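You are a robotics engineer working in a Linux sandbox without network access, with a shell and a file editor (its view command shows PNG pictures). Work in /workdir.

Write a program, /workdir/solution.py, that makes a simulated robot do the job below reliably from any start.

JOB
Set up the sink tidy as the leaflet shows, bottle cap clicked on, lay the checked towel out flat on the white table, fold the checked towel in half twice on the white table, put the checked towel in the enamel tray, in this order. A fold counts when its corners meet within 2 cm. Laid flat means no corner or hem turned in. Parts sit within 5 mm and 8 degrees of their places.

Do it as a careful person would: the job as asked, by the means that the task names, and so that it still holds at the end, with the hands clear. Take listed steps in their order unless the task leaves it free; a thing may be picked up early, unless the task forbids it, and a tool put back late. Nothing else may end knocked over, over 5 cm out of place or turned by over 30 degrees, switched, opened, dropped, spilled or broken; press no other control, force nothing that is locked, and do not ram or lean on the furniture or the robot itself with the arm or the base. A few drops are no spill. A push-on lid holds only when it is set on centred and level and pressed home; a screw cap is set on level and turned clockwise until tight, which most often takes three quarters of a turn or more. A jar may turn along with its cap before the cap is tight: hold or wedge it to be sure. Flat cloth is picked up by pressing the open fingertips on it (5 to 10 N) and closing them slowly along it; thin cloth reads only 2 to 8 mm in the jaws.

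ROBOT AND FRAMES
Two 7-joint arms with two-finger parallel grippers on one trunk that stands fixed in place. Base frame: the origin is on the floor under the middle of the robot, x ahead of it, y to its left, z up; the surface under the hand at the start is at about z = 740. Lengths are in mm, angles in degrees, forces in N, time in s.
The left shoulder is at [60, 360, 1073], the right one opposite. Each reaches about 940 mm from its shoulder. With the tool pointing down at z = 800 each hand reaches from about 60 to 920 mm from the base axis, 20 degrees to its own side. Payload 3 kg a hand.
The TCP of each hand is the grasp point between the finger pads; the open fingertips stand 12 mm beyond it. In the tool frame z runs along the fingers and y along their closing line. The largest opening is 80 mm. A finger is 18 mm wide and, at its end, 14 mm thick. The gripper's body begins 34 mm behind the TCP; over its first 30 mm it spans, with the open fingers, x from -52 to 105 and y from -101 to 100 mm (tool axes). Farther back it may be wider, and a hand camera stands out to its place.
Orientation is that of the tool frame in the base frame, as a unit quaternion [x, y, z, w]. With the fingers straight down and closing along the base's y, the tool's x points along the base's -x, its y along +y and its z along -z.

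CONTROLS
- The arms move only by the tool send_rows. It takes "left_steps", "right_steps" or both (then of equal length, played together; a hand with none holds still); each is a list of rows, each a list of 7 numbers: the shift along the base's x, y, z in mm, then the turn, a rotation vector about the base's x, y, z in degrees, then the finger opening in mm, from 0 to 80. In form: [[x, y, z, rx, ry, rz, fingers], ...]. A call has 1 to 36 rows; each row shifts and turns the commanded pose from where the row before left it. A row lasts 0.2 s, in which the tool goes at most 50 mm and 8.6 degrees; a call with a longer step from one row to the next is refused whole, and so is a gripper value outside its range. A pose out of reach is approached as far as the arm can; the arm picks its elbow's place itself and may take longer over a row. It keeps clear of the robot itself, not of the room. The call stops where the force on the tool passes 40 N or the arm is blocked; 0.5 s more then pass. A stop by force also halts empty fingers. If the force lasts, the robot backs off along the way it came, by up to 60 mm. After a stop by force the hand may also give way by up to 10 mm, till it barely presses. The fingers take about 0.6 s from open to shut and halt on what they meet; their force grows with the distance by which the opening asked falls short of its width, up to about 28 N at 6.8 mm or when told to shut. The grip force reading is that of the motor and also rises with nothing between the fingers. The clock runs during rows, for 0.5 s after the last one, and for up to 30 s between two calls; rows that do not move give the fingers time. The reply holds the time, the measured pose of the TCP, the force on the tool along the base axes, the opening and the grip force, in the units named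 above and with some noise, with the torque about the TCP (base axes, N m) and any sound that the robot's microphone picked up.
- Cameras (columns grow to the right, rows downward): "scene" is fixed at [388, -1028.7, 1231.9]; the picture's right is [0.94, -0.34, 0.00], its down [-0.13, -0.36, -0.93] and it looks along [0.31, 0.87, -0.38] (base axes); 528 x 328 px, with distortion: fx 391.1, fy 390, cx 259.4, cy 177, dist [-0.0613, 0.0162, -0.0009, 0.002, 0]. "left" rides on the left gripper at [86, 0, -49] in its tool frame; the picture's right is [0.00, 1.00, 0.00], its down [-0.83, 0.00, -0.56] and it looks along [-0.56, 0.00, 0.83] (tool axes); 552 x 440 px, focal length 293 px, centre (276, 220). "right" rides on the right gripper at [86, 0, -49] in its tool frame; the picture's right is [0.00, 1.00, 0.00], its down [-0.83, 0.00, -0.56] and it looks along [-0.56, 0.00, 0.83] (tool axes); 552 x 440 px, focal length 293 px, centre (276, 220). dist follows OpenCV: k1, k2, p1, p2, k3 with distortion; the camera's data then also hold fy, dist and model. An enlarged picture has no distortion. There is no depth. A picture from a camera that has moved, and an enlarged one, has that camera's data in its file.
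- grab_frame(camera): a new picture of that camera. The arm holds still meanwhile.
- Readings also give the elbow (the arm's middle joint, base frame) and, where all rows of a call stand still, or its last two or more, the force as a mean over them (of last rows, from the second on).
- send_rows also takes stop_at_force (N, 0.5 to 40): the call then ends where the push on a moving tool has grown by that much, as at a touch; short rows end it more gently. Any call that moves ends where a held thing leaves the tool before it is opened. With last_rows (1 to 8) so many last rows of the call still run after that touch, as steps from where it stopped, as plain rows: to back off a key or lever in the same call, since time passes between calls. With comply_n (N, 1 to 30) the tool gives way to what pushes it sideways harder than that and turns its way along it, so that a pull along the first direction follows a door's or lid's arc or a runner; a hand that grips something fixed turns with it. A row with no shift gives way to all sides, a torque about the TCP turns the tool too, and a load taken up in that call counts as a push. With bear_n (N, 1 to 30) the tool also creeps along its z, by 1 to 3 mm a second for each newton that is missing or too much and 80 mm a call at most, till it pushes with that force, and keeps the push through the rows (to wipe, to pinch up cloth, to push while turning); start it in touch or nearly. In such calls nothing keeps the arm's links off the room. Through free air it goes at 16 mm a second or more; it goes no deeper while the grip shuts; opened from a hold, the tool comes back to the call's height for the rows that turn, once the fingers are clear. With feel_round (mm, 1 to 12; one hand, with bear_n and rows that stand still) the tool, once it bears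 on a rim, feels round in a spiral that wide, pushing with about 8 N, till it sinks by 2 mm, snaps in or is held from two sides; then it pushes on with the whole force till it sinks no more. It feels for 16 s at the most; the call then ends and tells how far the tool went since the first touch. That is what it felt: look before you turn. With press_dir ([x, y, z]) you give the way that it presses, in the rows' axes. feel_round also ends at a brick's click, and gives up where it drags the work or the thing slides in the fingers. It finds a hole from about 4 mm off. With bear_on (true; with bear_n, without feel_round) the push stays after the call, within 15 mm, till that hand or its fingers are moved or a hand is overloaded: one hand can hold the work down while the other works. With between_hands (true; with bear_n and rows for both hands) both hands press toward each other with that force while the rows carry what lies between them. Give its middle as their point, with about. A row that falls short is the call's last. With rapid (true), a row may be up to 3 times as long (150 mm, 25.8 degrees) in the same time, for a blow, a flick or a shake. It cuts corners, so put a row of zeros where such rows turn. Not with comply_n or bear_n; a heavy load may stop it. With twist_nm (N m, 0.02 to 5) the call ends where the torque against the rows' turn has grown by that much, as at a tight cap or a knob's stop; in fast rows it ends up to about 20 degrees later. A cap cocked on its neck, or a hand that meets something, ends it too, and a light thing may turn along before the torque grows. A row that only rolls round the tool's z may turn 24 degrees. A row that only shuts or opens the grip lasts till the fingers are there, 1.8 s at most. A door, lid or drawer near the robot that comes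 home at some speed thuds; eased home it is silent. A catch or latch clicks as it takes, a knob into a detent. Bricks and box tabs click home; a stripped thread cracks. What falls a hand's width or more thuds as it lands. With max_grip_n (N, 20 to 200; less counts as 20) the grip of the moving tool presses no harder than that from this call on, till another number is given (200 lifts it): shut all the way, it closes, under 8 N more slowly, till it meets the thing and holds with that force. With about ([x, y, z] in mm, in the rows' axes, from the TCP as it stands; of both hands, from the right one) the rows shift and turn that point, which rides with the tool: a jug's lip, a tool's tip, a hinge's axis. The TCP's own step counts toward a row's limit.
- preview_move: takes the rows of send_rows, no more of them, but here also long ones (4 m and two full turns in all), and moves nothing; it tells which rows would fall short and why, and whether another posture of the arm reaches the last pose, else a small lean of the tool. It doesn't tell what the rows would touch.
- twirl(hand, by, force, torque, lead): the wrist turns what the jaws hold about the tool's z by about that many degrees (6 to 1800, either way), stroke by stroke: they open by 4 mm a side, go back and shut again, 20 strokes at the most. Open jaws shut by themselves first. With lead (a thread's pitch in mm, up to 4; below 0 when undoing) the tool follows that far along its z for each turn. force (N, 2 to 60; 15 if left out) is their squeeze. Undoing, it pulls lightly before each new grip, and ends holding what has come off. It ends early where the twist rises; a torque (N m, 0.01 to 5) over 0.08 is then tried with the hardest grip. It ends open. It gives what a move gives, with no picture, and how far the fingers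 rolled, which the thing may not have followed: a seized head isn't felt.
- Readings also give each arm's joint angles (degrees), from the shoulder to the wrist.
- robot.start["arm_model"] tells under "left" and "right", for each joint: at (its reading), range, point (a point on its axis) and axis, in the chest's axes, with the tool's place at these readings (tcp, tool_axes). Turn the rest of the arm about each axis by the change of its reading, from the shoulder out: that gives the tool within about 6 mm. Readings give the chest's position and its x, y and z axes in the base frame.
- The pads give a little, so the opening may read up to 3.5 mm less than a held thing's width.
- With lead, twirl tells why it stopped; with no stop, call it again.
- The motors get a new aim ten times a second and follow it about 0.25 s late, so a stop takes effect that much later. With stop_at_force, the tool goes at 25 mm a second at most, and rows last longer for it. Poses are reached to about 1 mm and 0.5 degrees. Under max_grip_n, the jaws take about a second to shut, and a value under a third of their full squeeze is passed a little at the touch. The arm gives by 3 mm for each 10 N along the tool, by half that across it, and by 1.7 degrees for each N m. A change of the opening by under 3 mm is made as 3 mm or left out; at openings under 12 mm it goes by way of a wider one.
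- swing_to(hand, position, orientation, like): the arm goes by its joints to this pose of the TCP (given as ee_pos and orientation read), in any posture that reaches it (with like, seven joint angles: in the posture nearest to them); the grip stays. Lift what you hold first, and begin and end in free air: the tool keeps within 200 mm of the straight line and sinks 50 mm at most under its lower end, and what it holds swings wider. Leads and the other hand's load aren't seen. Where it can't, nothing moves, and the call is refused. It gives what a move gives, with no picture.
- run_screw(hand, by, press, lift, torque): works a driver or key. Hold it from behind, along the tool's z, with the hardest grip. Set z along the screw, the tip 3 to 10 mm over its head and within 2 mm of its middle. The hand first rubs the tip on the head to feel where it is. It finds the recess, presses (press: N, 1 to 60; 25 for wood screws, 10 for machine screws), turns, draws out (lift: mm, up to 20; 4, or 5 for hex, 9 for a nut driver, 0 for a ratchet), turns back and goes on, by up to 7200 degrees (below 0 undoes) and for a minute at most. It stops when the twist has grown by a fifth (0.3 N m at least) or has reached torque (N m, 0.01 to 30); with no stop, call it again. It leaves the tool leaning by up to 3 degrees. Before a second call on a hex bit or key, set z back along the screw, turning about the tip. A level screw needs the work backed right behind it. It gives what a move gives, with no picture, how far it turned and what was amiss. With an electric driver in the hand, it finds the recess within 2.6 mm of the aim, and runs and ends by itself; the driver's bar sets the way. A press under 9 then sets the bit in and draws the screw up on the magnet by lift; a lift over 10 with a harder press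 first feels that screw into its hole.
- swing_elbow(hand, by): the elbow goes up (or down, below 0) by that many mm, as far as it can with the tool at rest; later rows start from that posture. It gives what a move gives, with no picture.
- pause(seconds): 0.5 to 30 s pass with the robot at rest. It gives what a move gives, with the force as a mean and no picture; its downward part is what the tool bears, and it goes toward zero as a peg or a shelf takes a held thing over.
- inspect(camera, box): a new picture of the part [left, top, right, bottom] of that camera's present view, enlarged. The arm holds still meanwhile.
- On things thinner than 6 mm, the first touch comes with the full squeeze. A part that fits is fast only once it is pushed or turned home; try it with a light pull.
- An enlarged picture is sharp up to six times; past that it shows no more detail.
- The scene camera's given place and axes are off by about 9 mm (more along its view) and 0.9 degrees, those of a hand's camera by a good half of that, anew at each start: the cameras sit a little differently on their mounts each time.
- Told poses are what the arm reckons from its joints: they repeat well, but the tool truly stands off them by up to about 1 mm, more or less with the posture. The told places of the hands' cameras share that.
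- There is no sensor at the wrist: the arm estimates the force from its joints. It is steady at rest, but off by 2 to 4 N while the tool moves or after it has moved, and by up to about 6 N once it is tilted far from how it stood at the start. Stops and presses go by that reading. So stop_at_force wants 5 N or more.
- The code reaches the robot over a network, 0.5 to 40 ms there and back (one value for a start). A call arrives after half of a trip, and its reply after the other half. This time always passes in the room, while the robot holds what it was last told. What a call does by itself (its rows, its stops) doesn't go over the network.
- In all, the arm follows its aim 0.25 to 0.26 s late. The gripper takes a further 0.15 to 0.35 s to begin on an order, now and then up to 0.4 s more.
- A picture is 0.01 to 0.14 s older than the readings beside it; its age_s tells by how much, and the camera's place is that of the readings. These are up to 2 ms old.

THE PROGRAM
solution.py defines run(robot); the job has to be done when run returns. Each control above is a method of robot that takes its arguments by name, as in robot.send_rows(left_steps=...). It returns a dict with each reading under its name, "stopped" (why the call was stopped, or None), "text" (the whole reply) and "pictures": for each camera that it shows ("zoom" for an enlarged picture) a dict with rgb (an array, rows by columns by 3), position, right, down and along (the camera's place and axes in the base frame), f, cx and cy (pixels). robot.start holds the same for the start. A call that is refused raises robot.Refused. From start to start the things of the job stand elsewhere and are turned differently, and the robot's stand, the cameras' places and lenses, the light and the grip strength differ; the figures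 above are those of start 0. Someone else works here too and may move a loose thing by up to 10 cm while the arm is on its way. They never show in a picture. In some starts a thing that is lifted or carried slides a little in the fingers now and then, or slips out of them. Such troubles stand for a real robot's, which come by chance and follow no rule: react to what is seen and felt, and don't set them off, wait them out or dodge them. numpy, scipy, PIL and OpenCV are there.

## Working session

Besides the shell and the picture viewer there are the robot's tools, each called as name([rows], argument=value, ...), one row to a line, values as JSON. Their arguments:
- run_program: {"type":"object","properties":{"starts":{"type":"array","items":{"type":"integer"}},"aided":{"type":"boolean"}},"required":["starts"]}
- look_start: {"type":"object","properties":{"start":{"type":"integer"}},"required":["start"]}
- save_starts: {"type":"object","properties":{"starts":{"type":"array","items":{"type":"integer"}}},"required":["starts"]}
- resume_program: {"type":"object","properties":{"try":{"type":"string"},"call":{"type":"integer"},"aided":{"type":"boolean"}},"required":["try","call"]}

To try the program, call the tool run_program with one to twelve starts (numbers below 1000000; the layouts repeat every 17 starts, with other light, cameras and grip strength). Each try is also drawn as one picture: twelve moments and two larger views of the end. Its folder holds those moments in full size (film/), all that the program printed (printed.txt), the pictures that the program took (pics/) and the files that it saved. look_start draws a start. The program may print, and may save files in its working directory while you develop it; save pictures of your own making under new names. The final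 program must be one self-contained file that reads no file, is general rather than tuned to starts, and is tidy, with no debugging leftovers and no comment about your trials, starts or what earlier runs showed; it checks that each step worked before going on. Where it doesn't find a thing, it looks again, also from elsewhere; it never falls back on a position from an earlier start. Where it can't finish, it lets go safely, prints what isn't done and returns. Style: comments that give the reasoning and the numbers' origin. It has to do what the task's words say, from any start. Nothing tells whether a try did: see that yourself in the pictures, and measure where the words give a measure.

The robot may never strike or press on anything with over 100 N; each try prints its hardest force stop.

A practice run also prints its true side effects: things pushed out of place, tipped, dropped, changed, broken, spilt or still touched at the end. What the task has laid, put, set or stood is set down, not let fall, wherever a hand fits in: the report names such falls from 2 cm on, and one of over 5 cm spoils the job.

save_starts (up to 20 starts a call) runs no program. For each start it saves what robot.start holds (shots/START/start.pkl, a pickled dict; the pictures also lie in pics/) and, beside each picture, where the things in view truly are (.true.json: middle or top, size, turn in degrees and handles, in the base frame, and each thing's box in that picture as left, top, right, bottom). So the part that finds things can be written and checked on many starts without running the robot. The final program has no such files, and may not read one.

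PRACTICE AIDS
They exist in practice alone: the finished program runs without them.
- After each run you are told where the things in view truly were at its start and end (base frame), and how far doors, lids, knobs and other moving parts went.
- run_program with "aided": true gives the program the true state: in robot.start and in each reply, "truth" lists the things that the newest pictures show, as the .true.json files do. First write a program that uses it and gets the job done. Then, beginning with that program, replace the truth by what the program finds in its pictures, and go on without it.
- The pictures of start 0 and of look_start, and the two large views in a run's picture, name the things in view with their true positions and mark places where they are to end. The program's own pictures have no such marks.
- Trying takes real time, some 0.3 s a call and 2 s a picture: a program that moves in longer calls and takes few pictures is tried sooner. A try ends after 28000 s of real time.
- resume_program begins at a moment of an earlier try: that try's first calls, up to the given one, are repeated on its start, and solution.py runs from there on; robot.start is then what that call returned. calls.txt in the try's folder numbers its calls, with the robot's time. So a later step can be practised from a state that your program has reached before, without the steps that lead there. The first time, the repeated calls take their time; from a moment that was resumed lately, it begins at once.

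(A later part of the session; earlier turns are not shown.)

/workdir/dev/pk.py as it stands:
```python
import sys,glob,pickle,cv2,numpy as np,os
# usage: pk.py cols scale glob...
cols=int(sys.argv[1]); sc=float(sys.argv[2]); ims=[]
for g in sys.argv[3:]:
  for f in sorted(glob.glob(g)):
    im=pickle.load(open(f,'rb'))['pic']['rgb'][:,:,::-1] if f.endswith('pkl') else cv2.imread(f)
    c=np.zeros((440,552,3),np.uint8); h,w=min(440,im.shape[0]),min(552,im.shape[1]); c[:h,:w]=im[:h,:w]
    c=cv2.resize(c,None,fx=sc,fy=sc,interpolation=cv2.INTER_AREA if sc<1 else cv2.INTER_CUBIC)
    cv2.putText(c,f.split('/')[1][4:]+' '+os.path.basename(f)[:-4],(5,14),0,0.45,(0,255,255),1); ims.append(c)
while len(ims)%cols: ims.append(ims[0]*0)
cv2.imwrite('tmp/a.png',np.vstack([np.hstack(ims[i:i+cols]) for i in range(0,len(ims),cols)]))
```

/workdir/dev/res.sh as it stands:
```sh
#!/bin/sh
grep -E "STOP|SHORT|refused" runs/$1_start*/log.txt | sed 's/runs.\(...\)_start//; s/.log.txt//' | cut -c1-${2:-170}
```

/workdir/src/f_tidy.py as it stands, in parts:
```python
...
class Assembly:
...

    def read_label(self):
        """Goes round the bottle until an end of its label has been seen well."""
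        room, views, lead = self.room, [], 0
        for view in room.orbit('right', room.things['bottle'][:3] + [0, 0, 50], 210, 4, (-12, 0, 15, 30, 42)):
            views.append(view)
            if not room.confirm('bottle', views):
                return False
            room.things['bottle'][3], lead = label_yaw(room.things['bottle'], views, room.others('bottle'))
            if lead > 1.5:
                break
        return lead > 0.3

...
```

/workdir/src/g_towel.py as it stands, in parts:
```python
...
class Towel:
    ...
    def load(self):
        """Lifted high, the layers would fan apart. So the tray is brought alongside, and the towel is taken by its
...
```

```bash
cd /workdir; sed -n '/plan sponge/,$p' runs/053_start49/log.txt | grep -v "label" | cut -c1-200 | head -100
```

```text
  plan sponge [  0. -10.   0.   0.] [0. 0. 0. 0.] 13.1 9.9
   confirm sponge [-1.1, 0.5, 0.1] 0.95 0.81
   err sponge [-0.3, 0.0, -0.4]
[58] gripped: r p=[647.7, -459.8, 790.2] F=[-1.6, 0.9, 2.9] w=13.0
[63] carried: r p=[491.1, -398.7, 836.9] F=[0.1, 1.2, -0.9] w=12.7
   held [3.7, -5.3, -16.5] 0.89 true [0.1, 1.6, -1.0] 0
   tidy [-0.7  0.1 -0. ] 0.91
   lowered 10.8
   SEATED sponge [2.5, -3.5, 0.3] 0.91 ('true', [0.0, 0.6, 0.0], 0, 19)
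  plan cup [ 0. 40.  0.  0.] [ 0. 60.  0.  0.] 16.0 15.9
   confirm cup [-0.1, -0.9, 0.0] 0.87 0.58
   err cup [-0.0, -0.2, 0.0]
[77] gripped: r p=[459.4, -197.4, 801.7] F=[0.2, 0.2, 0.1] w=52.7
[80] carried: r p=[425.6, -397.5, 849.9] F=[0.3, 0.3, -1.5] w=52.7
   held [-0.0, -0.6, 0.6] 0.72 true [0.1, 0.0, 0.0] 0
   tidy [ 0.  -0.2  0.1] 0.88
   lowered -0.2
   SEATED cup [-0.7, -0.7, 0.0] 0.85 ('true', [0.1, 0.5, 0.0], -19, 0)
  plan brush [ 0. 20.  0.  0.] [ 0. 60.  0.  0.] 15.9 15.9
   confirm brush [-0.6, -0.6, 0.0] 0.93 0.66
   err brush [0.5, -0.3, 0.0]
[92] gripped: r p=[679.8, -267.8, 829.5] F=[-0.1, 0.5, -0.4] w=29.4
[96] carried: r p=[425.8, -396.7, 918.0] F=[0.5, 0.9, 0.4] w=29.4
   held [2.4, 0.6, -0.5] 0.8 true [1.1, 1.0, 0.0] 1
   tidy [-4.  -6.6 -1.5] 0.2
[100] carried: r p=[680.1, -267.7, 845.5] F=[-0.4, 1.0, -1.0] w=29.4
   lowered -0.4
   confirm tidy [-8.2, -8.6, 0.2] 0.23 -0.04
    tidy 1.46 [414, -451, 740, 326, 0, 0] 0.59 [412, -454, 740, 146, 0, 0] 0.23 [479, -495, 740, 326, 0, 0]
    tidy 1.53 [414, -451, 740, 326, 0, 0] 1.04 [411, -456, 740, 146, 0, 0] -0.02 [412, -455, 740, 195, 0, 0]
   err tidy [-0.0, -0.1, 0.4]
    brush 1.68 [682, -266, 740, 0, 0, 0] 1.68 [682, -266, 740, -108, 0, 0] 1.68 [682, -266, 740, 179, 0, 0]
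    brush 1.71 [682, -266, 740, -85, 0, 0] 1.68 [682, -266, 740, -116, 0, 0] 1.67 [682, -266, 740, 0, 0, 0]
   err brush [-0.2, -0.8, 0.0]
  plan brush [  0. 110.  12.   0.] [ 0. 30. 12.  0.] 16.0 14.3
   confirm brush [0.3, -0.0, 0.0] 0.96 0.74
   err brush [0.1, -0.9, 0.0]
[206] gripped: r p=[682.1, -266.1, 829.9] F=[0.3, 0.5, 0.8] w=28.8
[210] carried: r p=[372.4, -441.9, 918.3] F=[1.3, 0.6, 0.9] w=28.8
   held [-0.5, 0.9, 0.3] 0.8 true [-0.7, 0.9, 0.0] 0
   tidy [ 5.3 -7.6 -1.3] 0.19
[214] carried: r p=[682.3, -265.3, 845.7] F=[0.0, 0.1, -1.8] w=28.8
   lowered -0.4
   confirm tidy [-5.7, 2.1, -0.8] 0.18 0.02
    tidy 1.47 [383, -471, 740, 339, 0, 0] 0.47 [381, -477, 740, 161, 0, 0] 0.12 [426, -485, 740, 344, 0, 0]
    tidy 1.26 [382, -472, 740, 341, 0, 0] 0.25 [383, -477, 740, 164, 0, 0] 0.02 [404, -494, 740, 254, 0, 0]
   err tidy [-1.0, -1.5, 2.2]
    brush 1.69 [683, -265, 741, -134, 0, 0] 1.68 [683, -265, 741, -87, 0, 0] 1.66 [683, -265, 740, 0, 0, 0]
    brush 1.71 [683, -265, 740, 130, 0, 0] 1.71 [683, -265, 740, -50, 0, 0] 1.69 [683, -265, 740, -132, 0, 0]
   err brush [-0.3, -0.9, 0.0]
  plan brush [  0. 250.  12.   0.] [ 0. 10. 12.  0.] 15.9 14.4
   confirm brush [-0.3, -0.3, 0.0] 0.96 0.7
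   err brush [-0.6, -1.3, 0.0]
[319] gripped: r p=[682.3, -265.8, 830.0] F=[-1.0, 1.2, -1.4] w=29.4
[324] carried: r p=[340.2, -474.6, 918.1] F=[-0.8, -0.4, -0.3] w=29.4
   held [0.1, 0.3, 0.6] 0.71 true [1.1, 0.1, 0.0] 1
   tidy [ 0.3  0.7 -0.9] 0.51
   lowered 1.6
   SEATED brush [1.2, 0.3, 0.0] 0.89 ('true', [1.2, -2.8, 0.0], 66, 0)
   confirm bottle [-0.6, 0.4, 0.0] 0.98 0.53
   confirm bottle [-0.1, -0.1, 0.0] 0.96 0.61
  plan bottle [ 0. 30.  0.  0.] [ 0. 30.  0.  0.] 15.8 15.7
   confirm bottle [-0.5, -0.3, 0.0] 0.95 0.62
   err bottle [-0.3, -0.6, 3.0]
[345] gripped: r p=[769.8, -429.6, 852.2] F=[-0.8, -0.1, 1.1] w=21.4
[350] carried: r p=[413.5, -498.9, 899.4] F=[0.3, 0.4, -1.9] w=21.4
   held [0.4, 0.9, -0.9] 0.9 true [1.2, 1.2, -1.0] 0
   tidy [ 0.4  0.2 -2.3] 0.87
   lowered 0.3
   SEATED bottle [-0.5, 0.4, 0.0] 0.85 ('true', [1.3, 0.4, 0.0], -1, 0)
   confirm bottle [0.9, 0.5, 0.0] 0.97 0.5
   confirm bottle [-0.5, -0.4, 0.0] 0.85 0.63
   confirm bottle [-0.3, -0.2, 0.0] 0.83 0.51
   confirm bottle [0.4, 0.5, 0.0] 0.87 0.54
  plan cap [ 0. 30.  0.  0.] [ 0. 10.  0.  0.] 16.0 10.9
   confirm cap [-0.7, -0.7, 0.0] 0.98 0.78
   err cap [0.2, -0.1, 0.0]
[383] gripped: r p=[616.1, -207.2, 756.4] F=[0.1, 0.4, 0.4] w=28.5
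[388] carried: r p=[414.4, -497.3, 892.1] F=[1.3, 0.6, -1.4] w=28.5
   held [0.0, 1.1, -0.1] 0.86 true [-0.1, 1.5, 0.0] 0
   tidy [ 1.   1.1 -2.2] 0.89
   lowered 12.7
   lowered 12.9
   lowered 12.6
   lowered 14.1
   lowered 11.8
   STOP stopped in row 19 (right hand): the held thing left the tool; the commanded pose is now th [[613.0, -213.0, 777.0, 30.0, 0.0, 0.0]]
[404] carried: r p=[613.0, -212.8, 777.1] F=[0.7, 0.7, -0.3] w=0.0
   confirm tidy [1.2, 1.3, -2.4] 0.95 0.47
    cap 1.85 [579, -266, 740, 0, 0, 0] 1.84 [579, -266, 755, 88, -1, 181] 1.84 [579, -265, 755, 53, 2, 180]
    cap 1.82 [579, -265, 753, 118, 2, 179] 1.82 [579, -265, 754, 13, -1, 178] 1.82 [579, -265, 754, 151, 1, 181]
   err cap [0.3, -0.7, 0.0] rest [  2.04775409 179.09456674] true 0
GAVE UP the fallen cap cannot be reached
```

```bash
cd /workdir; tail -22 runs/053_start47/calls.txt | tr '\n' ';'; echo; grep -E "STOP|SHORT|refused|HOVER|NO SNAP" runs/053_start*/log.txt | sed 's/runs.053_start//; s/.log.txt//' | cut -c1-250; grep -c "HEARD snap" runs/053_start*/log.txt | tr '\n' ' '; ls runs/053_start47/film; python3 - <<'E'
import pickle,glob
for f in sorted(glob.glob('runs/053_start47/*.pkl'))[-5:]:
    s=pickle.load(open(f,'rb'))['state']; print(f[-18:],s['left_ee_pos'],s['left_joint angles'],s['right_joint angles'])
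E
```

```text
180 358.9 s send_rows;181 361.0 s send_rows;182 363.4 s send_rows;183 364.3 s send_rows;184 365.2 s send_rows;185 366.1 s send_rows;186 371.6 s send_rows;187 372.7 s send_rows;188 374.2 s send_rows;189 376.1 s send_rows;190 378.0 s send_rows;191 378.9 s send_rows;192 379.8 s send_rows;193 382.7 s send_rows;194 383.8 s send_rows;195 389.1 s send_rows;196 392.4 s send_rows;197 393.3 s send_rows;198 395.0 s send_rows;199 395.9 s send_rows;200 398.8 s send_rows;201 402.1 s swing_to;
41:   STOP one-sided stopped in row 5 (left hand): the held thing left the tool; the commanded pose is now the 
43:   STOP stopped in row 5 (left hand): the force on the tool passed its limit at 40 N (the readings [[469.0, 86.0, 803.0, 91.0, -13.0, -0.0]]
43:   STOP one-sided stopped in row 5 (left hand): the held thing left the tool; the commanded pose is now the 
47:   STOP stopped in row 2 (left hand): the force on the tool passed its limit at 40 N (the readings [[466.0, -158.0, 754.0, 90.0, 0.0, 0.0]]
47:   SHORT [[535.0, 326.0, 763.0, -90.0, 0.0, 0.0], [535.0, -166.0, 763.0, 90.0, 0.0, 0.0]] ['left hand 4 (row 4: joint 4 at its end (1 is at the shoulder); short by 12.0 mm and 6.0 degrees)']
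47:   SHORT [[233.0, 324.0, 764.0, -90.0, 4.0, -19.0], [233.0, -166.0, 764.0, 90.0, 14.0, 12.0]] ["left hand 1 (row 1: the arm would meet the robot's body; short by 5.0 mm and 0.0 degrees)"]
48:   STOP stopped in row 9 (right hand): the held thing left the tool; the commanded pose is now the [[627.0, -448.0, 877.0, 16.0, 0.0, 0.0]]
49:   STOP stopped in row 19 (right hand): the held thing left the tool; the commanded pose is now th [[613.0, -213.0, 777.0, 30.0, 0.0, 0.0]]
50:   STOP stopped in row 3 (left hand): the held thing left the tool; the commanded pose is now the  [[593.0, 295.0, 772.0, -64.0, -0.0, 0.0], [678.0, 12.0, 771.0, 115.0, -0.0, 0.0]]
runs/053_start41/log.txt:1 runs/053_start42/log.txt:1 runs/053_start43/log.txt:1 runs/053_start44/log.txt:1 runs/053_start45/log.txt:1 runs/053_start46/log.txt:1 runs/053_start47/log.txt:1 runs/053_start48/log.txt:0 runs/053_start49/log.txt:0 runs/053_start50/log.txt:1 runs/053_start51/log.txt:1 runs/053_start52/log.txt:1 00_0s.png
01_22s.png
02_51s.png
03_72s.png
04_105s.png
05_134s.png
06_168s.png
07_201s.png
08_238s.png
09_281s.png
10_359s.png
11_402s.png
7/048_draw_out.pkl [460.7, 119.7, 1169.0] [17.1, -28.1, 15.4, 137.6, -5.2, 50.9, -145.4] [-19.7, -22.3, 16.0, 142.8, 7.0, 58.8, -53.5]
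t47/049_spread.pkl [400.2, 79.8, 1169.9] [36.2, -31.1, 7.2, 139.7, -13.4, 55.5, -130.9] [2.5, -21.3, -4.9, 142.8, -2.3, 58.2, -46.1]
t47/050_smooth.pkl [398.3, 85.7, 1079.6] [36.9, -23.9, 4.0, 144.2, -6.3, 52.1, -135.9] [4.6, -21.6, -7.1, 142.9, -3.0, 58.4, -45.7]
t47/051_smooth.pkl [398.9, 91.3, 1140.1] [36.2, -29.6, 5.3, 141.3, -9.6, 56.6, -134.6] [4.6, -21.7, -7.1, 142.9, -3.0, 58.4, -45.7]
t47/052_smooth.pkl [397.0, 94.6, 1110.3] [32.9, -31.5, 9.0, 148.8, -13.4, 46.3, -130.8] [-0.8, -21.1, -2.0, 142.7, -0.7, 58.5, -47.2]
```

```bash
cd /workdir; for s in 41 43; do echo "--- $s"; sed -n '/strip/,$p' runs/053_start$s/log.txt | grep -v "cloth " | cut -c1-200 | head -22; done; grep -h "rel \|tube\|dragged" runs/053_start*/log.txt | cut -c1-120
```

```text
--- 41
   strip [ 489.94739013 -162.18315459] 0.6 514.0243184908667
   bear 10 [[4.6], [7.5], [10.2]] [749.1]
  [353] towel shut [[404, -167, 742], [401, -164, 741], [413, 330, 741], [410, 326, 743]] 764.0 0.49 sides [4, 494, 5, 493] spread 497 w 15.0 79.8
  [365] towel placed [[403, -150, 742], [400, -147, 741], [426, -63, 749], [419, -67, 763]] 779.0 0.25 sides [4, 88, 16, 87] spread 90 w 7.3 79.8
  [369] towel opened [[403, -150, 743], [400, -146, 741], [407, -92, 749], [404, -100, 752]] 762.0 0.25 sides [5, 55, 9, 51] spread 58 w 30.1 79.8
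   rel [15.0, 7.7, 7.3] slack 5 aside 3 opened [[7, 54, 8], [4, 46, 11]]
   bear 10 [[3.4], [3.8], [5.4], [7.3]] [751.3]
  [412] towel fold_second [[405, -151, 742], [401, -146, 741], [405, -158, 746], [408, -179, 743]] 760.0 0.27 sides [6, 14, 21, 28] spread 34 w 80.1 79.8
   size [177. 272.] 177.0 257.5
   confirm tray [-1.4, 2.5, -0.0] 0.98 0.21
   rim 2.8
   confirm tray [-1.3, 0.5, -0.5] 0.89 0.48
   tray [489.0, 313.0, 740.0, 1.0, 0.0, 0.0] [487.0, 315.0, 740.0, 360.0, 0.0, 0.0]
   bear 8 [[6.1]] [753.0]
   STOP one-sided stopped in row 5 (left hand): the held thing left the tool; the commanded pose is now the 
   tube 16 7.0
  [456] towel load [[405, -151, 743], [401, -146, 741], [405, -158, 746], [408, -179, 743]] 760.0 0.28 sides [7, 14, 21, 28] spread 34 w 80.1 79.8
   bear 8 [[5.8], [8.0]] [751.9]
   tube 22 3.8
   dragged 1.8
  [493] towel load [[382, 187, 746], [378, 192, 745], [389, 252, 753], [387, 220, 769]] 770.0 0.25 sides [6, 62, 36, 41] spread 66 w 79.4 79.8
   confirm tray [4.6, -4.7, 0.4] 0.9 0.25
--- 43
   strip [469.86486467 -21.5333316 ] 1.0 514.0786347733713
   bear 10 [[3.5], [5.9], [8.7]] [749.1]
  [705] towel shut [[383, -28, 744], [380, -23, 741], [395, 477, 743], [392, 475, 755]] 766.0 0.49 sides [7, 500, 13, 503] spread 505 w 6.9 79.9
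  [718] towel placed [[382, -14, 744], [379, -9, 741], [392, 34, 751], [390, 36, 765]] 777.0 0.25 sides [7, 46, 14, 55] spread 55 w 6.3 79.9
  [722] towel opened [[382, -14, 743], [379, -9, 741], [385, -20, 753], [383, -28, 747]] 771.0 0.27 sides [6, 17, 10, 15] spread 20 w 30.0 79.9
   rel [6.9, 6.3, 6.3] slack 20 aside 1 opened [[6, -11, 12], [4, -19, 6]]
   bear 10 [[2.0], [3.2], [4.0], [30.8]] [751.3]
   STOP stopped in row 5 (left hand): the force on the tool passed its limit at 40 N (the readings [[469.0, 86.0, 803.0, 91.0, -13.0, -0.0]]
  [760] towel fold_second [[382, -15, 743], [379, -10, 741], [381, -21, 749], [382, -29, 743]] 767.0 0.27 sides [6, 14, 10, 14] spread 19 w 79.9 79.9
   size [170. 261.] 177.0 257.5
   confirm tray [-0.1, 2.7, 0.3] 1.0 0.39
   rim 2.6
   confirm tray [0.1, 2.8, 0.6] 1.0 0.39
   tray [461.0, 439.0, 740.0, -179.0, 0.0, 0.0] [463.0, 439.0, 740.0, 182.0, 0.0, 0.0]
   bear 8 [[6.1]] [753.0]
   STOP one-sided stopped in row 5 (left hand): the held thing left the tool; the commanded pose is now the 
   tube 16 5.6
   dragged 2.0
  [806] towel load [[388, 311, 748], [384, 316, 745], [394, 315, 752], [395, 300, 750]] 773.0 0.26 sides [7, 12, 15, 13] spread 20 w 79.9 79.9
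   confirm tray [-3.7, 0.6, -0.2] 1.0 0.28
   rim 2.6
   confirm tray [-0.2, -1.5, 0.1] 1.0 0.27
   rel [15.0, 7.7, 7.3] slack 5 aside 3 opened [[7, 54, 8], [4, 46, 11]]
   tube 16 7.0
   tube 22 3.8
   dragged 1.8
   rel [3.2, 3.2, 3.2] slack 2 aside 2 opened [[12, 55, 15], [4, -9, 12]]
   tube 16 5.6
   dragged 2.0
   rel [6.9, 6.3, 6.3] slack 20 aside 1 opened [[6, -11, 12], [4, -19, 6]]
   tube 16 5.6
   dragged 2.0
   rel [5.2, 4.8, 5.2] slack 15 aside 1 opened [[1, 6, 7], [-1, -4, 6]]
   tube 16 6.4
   dragged 2.8
   rel [15.4, 15.4, 15.4] slack 9 aside 3 opened [[4, 53, 7], [-1, 42, 20]]
   tube 16 2.2
   dragged 2.2
   rel [4.5, 3.8, 3.8] slack 6 aside -0 opened [[7, 7, 16], [7, -15, 4]]
   tube 16 4.5
   dragged 1.9
   rel [3.4, 3.4, 3.6] slack 3 aside 3 opened [[4, 53, 14], [2, -7, 9]]
   tube 16 6.7
   dragged 4.7
   rel [14.0, 14.0, 14.0] slack 10 aside 3 opened [[6, 50, 13], [0, 41, 22]]
   tube 16 7.4
   dragged 2.1
   rel [7.0, 3.2, 3.2] slack 6 aside 0 opened [[5, 7, 17], [4, -8, 22]]
   tube 16 7.0
   dragged 2.2
```

```bash
cd /workdir; for r in 048 049 050; do echo "== $r $(grep -h "^{" runs/${r}_start*/log.txt | head -1)"; for d in runs/${r}_start*; do echo "${d##*start} $(tr '\n' ' ' < $d/printed.txt | sed 's/.*F1[^;]*; //; s/\]\] *\[\[.*fold2/]] fold2/' | cut -c1-170)"; done; done
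```

```text
== 048 {'wide': 50, 'more': -14, 'aside': -4, 'low': 760, 'gap': 55, 'tube': (24, 36), 'high': 806, 'plateau': 0, 'lane': -8}
0  h0 [10.6, 2.7] opened [[-32, 251, -3], [9, 19, 2]] fold2 385 [[157, -95], [-37, 237], [13, 15]];  tube (24, 36) loaded 449 [[158, -77], [-67, 312], [34, 22]]; 
1 GAVE UP the towel left the fingers 
10  h150 [13.4, 13.4] opened [[5, 70, 15], [-2, 55, 23]] fold2 9 [[3, -7], [0, 1], [-2, -1]];  tube (24, 36) loaded 21 [[3, -4], [-3, 16], [-1, 3]]; 
11  h90 [2.3, 2.3] opened [[32, 222, 10], [65, 129, 9]] fold2 306 [[148, -99], [16, 177], [94, 58]];  tube (24, 36) loaded 307 [[144, -81], [-41, 161], [93, 72]]; 
13  h0 [10.4, 4.2] opened [[12, 89, 9], [-3, 74, 7]] fold2 40 [[3, -4], [11, -30], [-4, -39]];  tube (32, 44) loaded 37 [[2, -2], [6, -24], [-7, -36]]; 
14  h150 [5.0, 4.0] opened [[-23, 44, 4], [-23, 25, 2]] fold2 48 [[-21, -1], [-22, 43], [-23, 24]];  tube (32, 44) loaded 64 [[-20, 3], [-26, 59], [-27, 41]]; 
16  h90 [12.0, 4.6] opened [[-14, 86, 13], [-8, 66, 32]] fold2 41 [[0, -6], [-11, 31], [-10, 20]];  tube (32, 44) loaded 44 [[3, -6], [-9, 35], [-7, 19]]; 
2  h90 [9.0, 3.9] opened [[0, 79, 12], [-2, 52, 34]] fold2 25 [[4, -7], [-3, 16], [-6, 16]];  tube (24, 36) loaded 34 [[7, -6], [-1, 27], [-3, 23]]; 
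4  h0 [12.9, 3.5] opened [[12, 90, 7], [2, 78, 8]] fold2 42 [[3, -7], [7, -36], [-4, -42]];  tube (32, 44) loaded 38 [[3, -5], [-3, -22], [-8, -37]]; 
5  h150 [3.7, 2.2] opened [[35, 280, 5], [55, 3, 6]] fold2 391 [[152, -112], [24, 257], [45, 9]];  tube (32, 44) loaded 549 [[167, -96], [14, 431], [29, 119]]; 
6  h90 [4.4, 4.4] opened [[-2, 31, 12], [0, 12, 4]] fold2 31 [[2, -4], [-3, 26], [0, 12]];  tube (32, 44) loaded 38 [[3, -4], [0, 33], [3, 12]]; 
9  h0 [3.4, 3.4] opened [[29, 94, 5], [1, 40, 24]] fold2 18 [[1, -5], [13, -1], [10, -12]];  tube (24, 36) loaded 20 [[3, 1], [16, 6], [12, -5]]; 
== 049 {'wide': 50, 'more': -3, 'aside': -4, 'low': 760, 'gap': 55, 'tube': (24, 36), 'high': 806, 'plateau': 150, 'wipe': 756.5, 'lane': -8}
0 bottom 2 h150 [12.5, 4.9] opened [[5, 64, 13], [2, 34, 36]] fold2 9 [[3, -7], [4, 1], [-2, -2]];  tube (24, 36) loaded 21 [[4, -4], [-3, 15], [-4, 3]]; 
1 bottom 1 h125 [4.6, 4.6] opened [[6, 6, 6], [-7, 1, 7]] fold2 13 [[3, -8], [2, 3], [-7, 0]];  tube (24, 36) loaded 28 [[3, -6], [-6, 20], [-7, 5]]; 
11 bottom 0 h125 [7.6, 7.2] opened [[-2, 30, 18], [-7, 21, 11]] fold2 35 [[2, -3], [-2, 29], [-7, 20]];  tube (16, 30) loaded 37 [[3, -4], [0, 30], [-5, 18]]; 
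12 bottom 3 h150 [15.2, 15.1] opened [[2, 54, 12], [-2, 44, 21]] fold2 14 [[3, -6], [-1, 2], [-6, -10]];  tube (32, 44) loaded 13 [[3, -5], [5, 3], [0, -9]]; 
14 bottom -1 h125 [6.5, 5.3] opened [[-1, 25, 9], [-2, 8, 12]] fold2 26 [[3, -3], [0, 23], [-2, 6]];  tube (32, 44) loaded 34 [[4, 2], [-1, 34], [-2, 15]]; 
15 bottom 1 h150 [3.5, 3.8] opened [[5, 66, 7], [1, 13, 29]] fold2 14 [[4, -6], [4, 2], [-2, -2]];  tube (32, 44) loaded 26 [[3, -3], [-2, 20], [-1, 7]]; 
16 bottom 18 h125 [5.5, 3.1] opened [[-16, 14, 16], [-19, -14, 15]] fold2 31 [[-10, -23], [-17, 4], [-20, -17]];  tube (32, 44) loaded 33 [[-13, -21], [-17, 10], [-21, -10]]
3 bottom -1 h150 [7.4, 6.8] opened [[-1, 29, 12], [-7, 23, 12]] fold2 34 [[6, -5], [1, 29], [-8, 21]];  tube (24, 36) loaded 39 [[7, -5], [2, 34], [-6, 27]]; 
5 bottom -2 h125 [7.8, 7.0] opened [[0, 30, 14], [-5, 23, 5]] fold2 37 [[2, -4], [1, 31], [-5, 23]];  tube (24, 36) loaded 39 [[4, -3], [3, 35], [-2, 30]]; 
6 bottom -3 h150 [14.2, 4.4] opened [[9, 71, 5], [33, -4, 19]] fold2 43 [[2, -4], [22, -9], [42, -8]];  tube (16, 30) loaded 38 [[2, -3], [18, 1], [33, -9]]; 
7 bottom 2 h125 [15.4, 15.4] opened [[3, 63, 9], [0, 52, 22]] fold2 14 [[2, -5], [1, 1], [-5, -7]];  tube (16, 30) loaded 16 [[3, -4], [4, 8], [-2, -5]]; 
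8 bottom 1 h150 [11.8, 3.5] opened [[-4, 20, 8], [-6, 5, 10]] fold2 25 [[1, -7], [-3, 17], [-6, 4]];  tube (16, 30) GAVE UP the towel left the fingers 
== 050 {'wide': 50, 'more': 1, 'aside': -1, 'low': 763, 'gap': 55, 'tube': (28, 40), 'high': 806, 'plateau': 140}
0  h140 [4.9, 4.9, 4.9] slack 4 aside 4 opened [[16, 78, 8], [18, 66, 14]] fold2 16 [[2, -4], [0, -8], [2, -15]]; loaded 9 [[0, 2], [-1, 5], [1, -4]]; 
10  h140 [13.4, 3.8, 4.2] slack 4 aside 3 opened [[10, 66, 13], [5, 52, 25]] fold2 15 [[3, -5], [12, -3], [4, -4]]; loaded 21 [[3, -5], [8, 14], [7, 3]]; 
11  h140 [6.5, 6.1, 6.1] slack 3 aside 0 opened [[6, 16, 8], [9, 5, 15]] fold2 16 [[1, -4], [5, 11], [8, 3]]; loaded 32 [[2, -4], [6, 28], [11, 9]]; 
12  h140 [14.8, 14.8, 14.8] slack 7 aside 3 opened [[8, 55, 7], [5, 41, 24]] fold2 15 [[3, -4], [3, -8], [4, -14]]; loaded 12 [[1, 5], [3, 7], [4, 0]]; 
13 flat [352, 514, 352, 511] 744.0; flat [352, 514, 352, 511] 744.0; flat [352, 513, 352, 511] 745.0; flat [352, 513, 352, 511] 745.0; flat [353, 514, 351, 512] 746.0; flat 
16  h140 [5.0, 3.8, 4.1] slack 6 aside 1 opened [[3, 20, 19], [4, -8, 5]] fold2 21 [[3, -6], [1, 10], [4, -6]]; GAVE UP the towel left the fingers 
2  h140 [4.7, 3.9, 3.9] slack 6 aside 1 opened [[4, 14, 7], [2, -3, 7]] fold2 14 [[3, -6], [2, 8], [2, -4]]; loaded 25 [[3, -5], [2, 20], [5, 0]]; 
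3  h140 [14.0, 3.2, 3.4] slack 6 aside 3 opened [[10, 58, 7], [7, 33, 33]] fold2 18 [[2, -6], [13, -5], [7, -8]]; loaded 27 [[5, -5], [23, 7], [16, -2]]; 
4  h140 [15.0, 15.0, 15.0] slack 10 aside 2 opened [[11, 52, 16], [4, 39, 24]] fold2 18 [[1, -6], [-4, -13], [-4, -17]]; loaded 13 [[0, 1], [-5, 2], [-5, -10]]; 
5  h140 [3.3, 3.3, 3.3] slack 5 aside -0 opened [[7, 15, 24], [5, 15, 33]] fold2 14 [[0, -5], [0, 4], [3, -10]]; loaded 15 [[1, 0], [3, 14], [6, 0]]; 
6  h140 [3.6, 3.6, 3.8] slack 5 aside 4 opened [[8, 58, 9], [5, 8, 30]] fold2 11 [[3, -5], [1, -9], [1, -6]]; loaded 15 [[5, -5], [7, 9], [7, -2]]; 
9  h140 [7.8, 5.9, 5.9] slack 5 aside 1 opened [[5, 16, 14], [3, 3, 13]] fold2 19 [[2, -6], [3, 10], [2, 2]]; loaded 29 [[0, 0], [0, 27], [0, 14]]; 
```

```bash
cd /workdir; ls runs/053_start41/*.pkl | tail -14 | xargs -n1 basename | tr '\n' ' '; python3 dev/pk.py 3 0.8 'runs/053_start41/*fold_second.pkl' 'runs/053_start41/*_load.pkl'; sed -n '/strip/,$p' runs/053_start41/log.txt | grep "cloth " | cut -c1-150
```

```text
044_fold_first.pkl 045_right_end.pkl 046_shut.pkl 047_right_end.pkl 048_placed.pkl 049_opened.pkl 050_fold_second.pkl 051_seen.pkl 052_seen.pkl 053_load.pkl 054_load.pkl 055_seen.pkl 056_seen.pkl 057_put_in_tray.pkl    cloth 44565 24 True [177. 272.] 5 [[410, -175], [569, -162], [547, 106], [382, 83]]
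   cloth 44178 24 True [179. 271.] 4 [[410, -175], [569, -162], [547, 104], [385, 94]]
   cloth 42430 18 True [187. 246.] 1 [[385, 189], [555, 197], [552, 426], [369, 431]]
   cloth 42129 19 True [245. 185.] 10 [[481, 258], [710, 304], [680, 472], [443, 422]]
```

View /workdir/tmp/a.png

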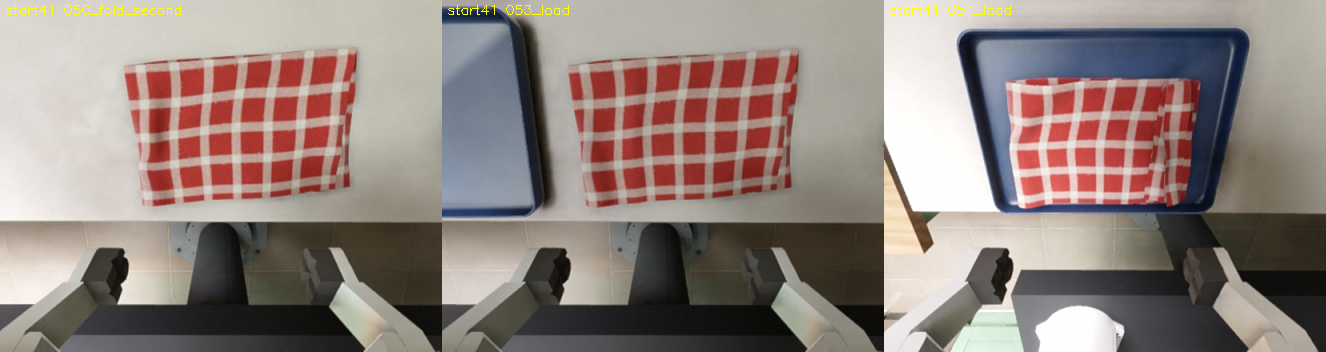

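```bash
cd /workdir; for s in 41 42 43 44 45 46 50 51 52; do echo "$s: $(ls runs/053_start$s/*.pkl | xargs -n1 basename | sed 's/^[0-9]*_//; s/.pkl//' | uniq -c | awk '{printf "%s%s ", $2, ($1>1? "x"$1:"")}' | sed 's/survey[x0-9]* calibrate_tidyx4 calibrate_trayx4//; s/put_\([a-z]*\)x2 is_seated_[a-z]*/\1/g; s/right_end shut right_end placed opened//; s/read_label/lab/g; s/_second/2/; s/_first/1/' | cut -c1-420)"; done; grep -h "held \[.*true" runs/053_start*/log.txt | awk '{$1="";print}' | awk 'NR%1==0' | sed 's/true//' | paste - - | cut -c1-120 | head -32
```

```text
41:  sponge cup brush lab bottle labx3 cap seenx2 run draw_out spread smoothx3 fold1  fold2 seenx2 loadx2 seenx2 put_in_tray 
42:  sponge cup brush lab bottle labx3 cap seenx2 run draw_near draw_out spread smoothx3 fold1  fold2 seenx2 load seenx2 put_in_tray 
43:  sponge cup brush lab bottle labx4 cap seenx2 run draw_near draw_out spread smoothx4 spread smoothx4 spread smoothx2 fold1  fold2 seenx2 load seenx2 put_in_tray 
44:  sponge cup brush labx3 bottle labx4 cap seenx2 run draw_near draw_out spread smoothx2 fold1  fold2 seenx2 load seenx2 put_in_tray 
45:  sponge cup brush labx3 bottle labx3 cap seenx2 run draw_near draw_out spread smoothx2 fold1  fold2 seenx2 load seenx2 put_in_tray 
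46:  sponge cup brush labx2 bottle labx4 cap seenx2 run draw_near draw_out spread smoothx5 fold1  fold2 seenx2 load seenx2 put_in_tray 
50:  sponge cup brush labx4 bottle labx2 cap seenx2 run draw_out spread smoothx3 fold1  fold2 seenx2 load seenx2 put_in_tray 
51:  sponge put_cup find_cupx6 cup brush labx2 bottle lab cap seenx2 run draw_out spread smoothx2 fold1  fold2 seenx2 load seenx2 put_in_tray 
52:  sponge cup brush labx4 bottle labx4 cap seenx2 run draw_near draw_out spread smoothx3 fold1  fold2 seenx2 load seenx2 put_in_tray 
 [-0.7, -1.7, 1.0] 0.73  [-0.6, -1.2, 0.0] 0	 [-1.0, -0.3, 1.2] 0.81  [-1.4, -0.8, 0.0] 0
 [-0.2, 0.7, 0.3] 0.65  [-1.4, 0.2, 0.0] 0	 [-1.6, -0.1, -0.9] 0.8  [-1.2, -0.6, -2.0] 0
 [0.2, 0.2, -0.5] 0.83  [-1.6, -1.2, 0.0] 0	 [-0.8, 1.8, -1.9] 0.74  [-1.2, 3.5, 0.0] 0
 [-0.6, -0.3, 0.5] 0.92  [-1.6, 0.2, 0.0] 0	 [-0.2, -0.2, 0.0] 0.82  [-0.6, 0.2, -1.0] 0
 [-0.1, 0.7, -1.4] 0.76  [-0.6, 0.9, -2.0] 1	 [-0.6, 0.7, 0.8] 0.75  [-1.6, 0.6, 0.0] 0
 [-1.3, -2.1, 0.8] 0.6  [-1.9, 0.2, 0.0] 0	 [0.1, 0.1, 1.0] 0.84  [0.8, -0.0, 0.0] 0
 [-1.3, -0.4, 0.8] 0.76  [-1.2, -1.0, 1.0] 0	 [-1.3, 2.0, -0.3] 0.93  [-0.5, 1.7, -1.0] 0
 [0.4, 1.3, -0.2] 0.63  [0.5, 1.2, 0.0] 0	 [1.9, 2.1, -1.2] 0.81  [0.2, 1.3, -1.0] 1
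 [0.2, -0.4, 1.4] 0.81  [-0.8, -0.5, 1.0] 0	 [0.3, 0.3, 0.1] 0.77  [-0.8, -0.5, 0.0] 0
 [-1.5, -2.5, -0.3] 0.94  [-1.2, -2.8, -1.0] 0	 [0.4, -0.5, 0.5] 0.9  [-0.8, -1.0, 0.0] 0
 [2.9, 0.3, -0.9] 0.69  [0.4, 0.7, -1.0] 1	 [-0.5, 0.7, 0.6] 0.88  [-1.6, 0.7, 0.0] 0
 [0.4, 0.9, 0.1] 0.84  [-0.6, 0.7, 0.0] 0	 [-0.2, 2.0, 0.1] 0.77  [-0.6, 0.7, -1.0] 0
 [1.4, 1.7, -0.1] 0.71  [0.1, 1.0, 0.0] 0	 [0.1, -0.4, 3.9] 0.46  [3.2, -0.5, -6.0] 10
 [-0.8, 0.0, 1.6] 0.91  [-1.2, -0.2, 0.0] 0	 [-0.1, -0.3, 0.5] 0.82  [-1.2, -0.2, 0.0] 0
 [0.6, 1.1, 0.6] 0.88  [0.2, 0.7, 0.0] 0	 [0.1, -0.9, 0.8] 0.82  [-0.7, -1.5, 0.0] 0
 [1.0, 0.8, 1.5] 0.66  [0.4, -0.6, -1.0] 0	 [-1.1, -1.2, 0.7] 0.87  [-0.1, -1.0, 0.0] 0
 [0.2, -0.6, -0.4] 0.83  [0.9, -1.0, 0.0] 0	 [-0.4, 0.4, -0.1] 0.81  [0.7, -0.2, -1.0] 0
 [0.4, 0.0, 0.4] 0.74  [1.5, 0.3, 0.0] 0	 [-0.1, 0.5, 0.5] 0.66  [-1.1, 0.4, -1.0] 0
 [3.7, -5.3, -16.5] 0.89  [0.1, 1.6, -1.0] 0	 [-0.0, -0.6, 0.6] 0.72  [0.1, 0.0, 0.0] 0
 [2.4, 0.6, -0.5] 0.8  [1.1, 1.0, 0.0] 1	 [-0.5, 0.9, 0.3] 0.8  [-0.7, 0.9, 0.0] 0
 [0.1, 0.3, 0.6] 0.71  [1.1, 0.1, 0.0] 1	 [0.4, 0.9, -0.9] 0.9  [1.2, 1.2, -1.0] 0
 [0.0, 1.1, -0.1] 0.86  [-0.1, 1.5, 0.0] 0	 [-0.9, 1.8, -2.9] 0.78  [-1.1, 3.2, 0.0] 1
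 [0.7, -0.1, 0.4] 0.89  [-0.6, -1.3, 0.0] 0	 [0.9, 0.6, -0.3] 0.73  [-0.6, -0.3, 0.0] 0
 [1.9, -0.5, -0.5] 0.74  [1.7, -1.7, -1.0] 0	 [1.4, 0.1, -0.4] 0.74  [0.5, -0.7, 0.0] 0
 [0.2, -0.8, -2.1] 0.71  [-0.8, 0.4, -1.0] 0	 [-0.1, -1.2, 1.5] 0.89  [0.4, -0.3, 0.0] 0
 [-0.1, -1.0, 0.6] 0.86  [-0.6, -0.3, 0.0] 0	 [-1.2, -2.8, 1.7] 0.66  [0.6, -2.4, 0.0] 0
 [1.6, 0.3, 1.4] 0.82  [0.3, 0.4, 1.0] 0	 [-1.4, -0.7, 1.6] 0.62  [0.2, -0.6, 0.0] 0
 [-0.1, 0.0, 1.3] 0.85  [0.5, 0.2, 0.0] 0	 [-1.1, 0.4, 1.1] 0.71  [-0.5, 0.2, -1.0] 0
 [-0.4, -0.9, 0.4] 0.92  [-0.2, -0.7, -1.0] 0	 [0.4, 0.3, 0.6] 0.83  [-0.6, -1.0, 0.0] 0
```

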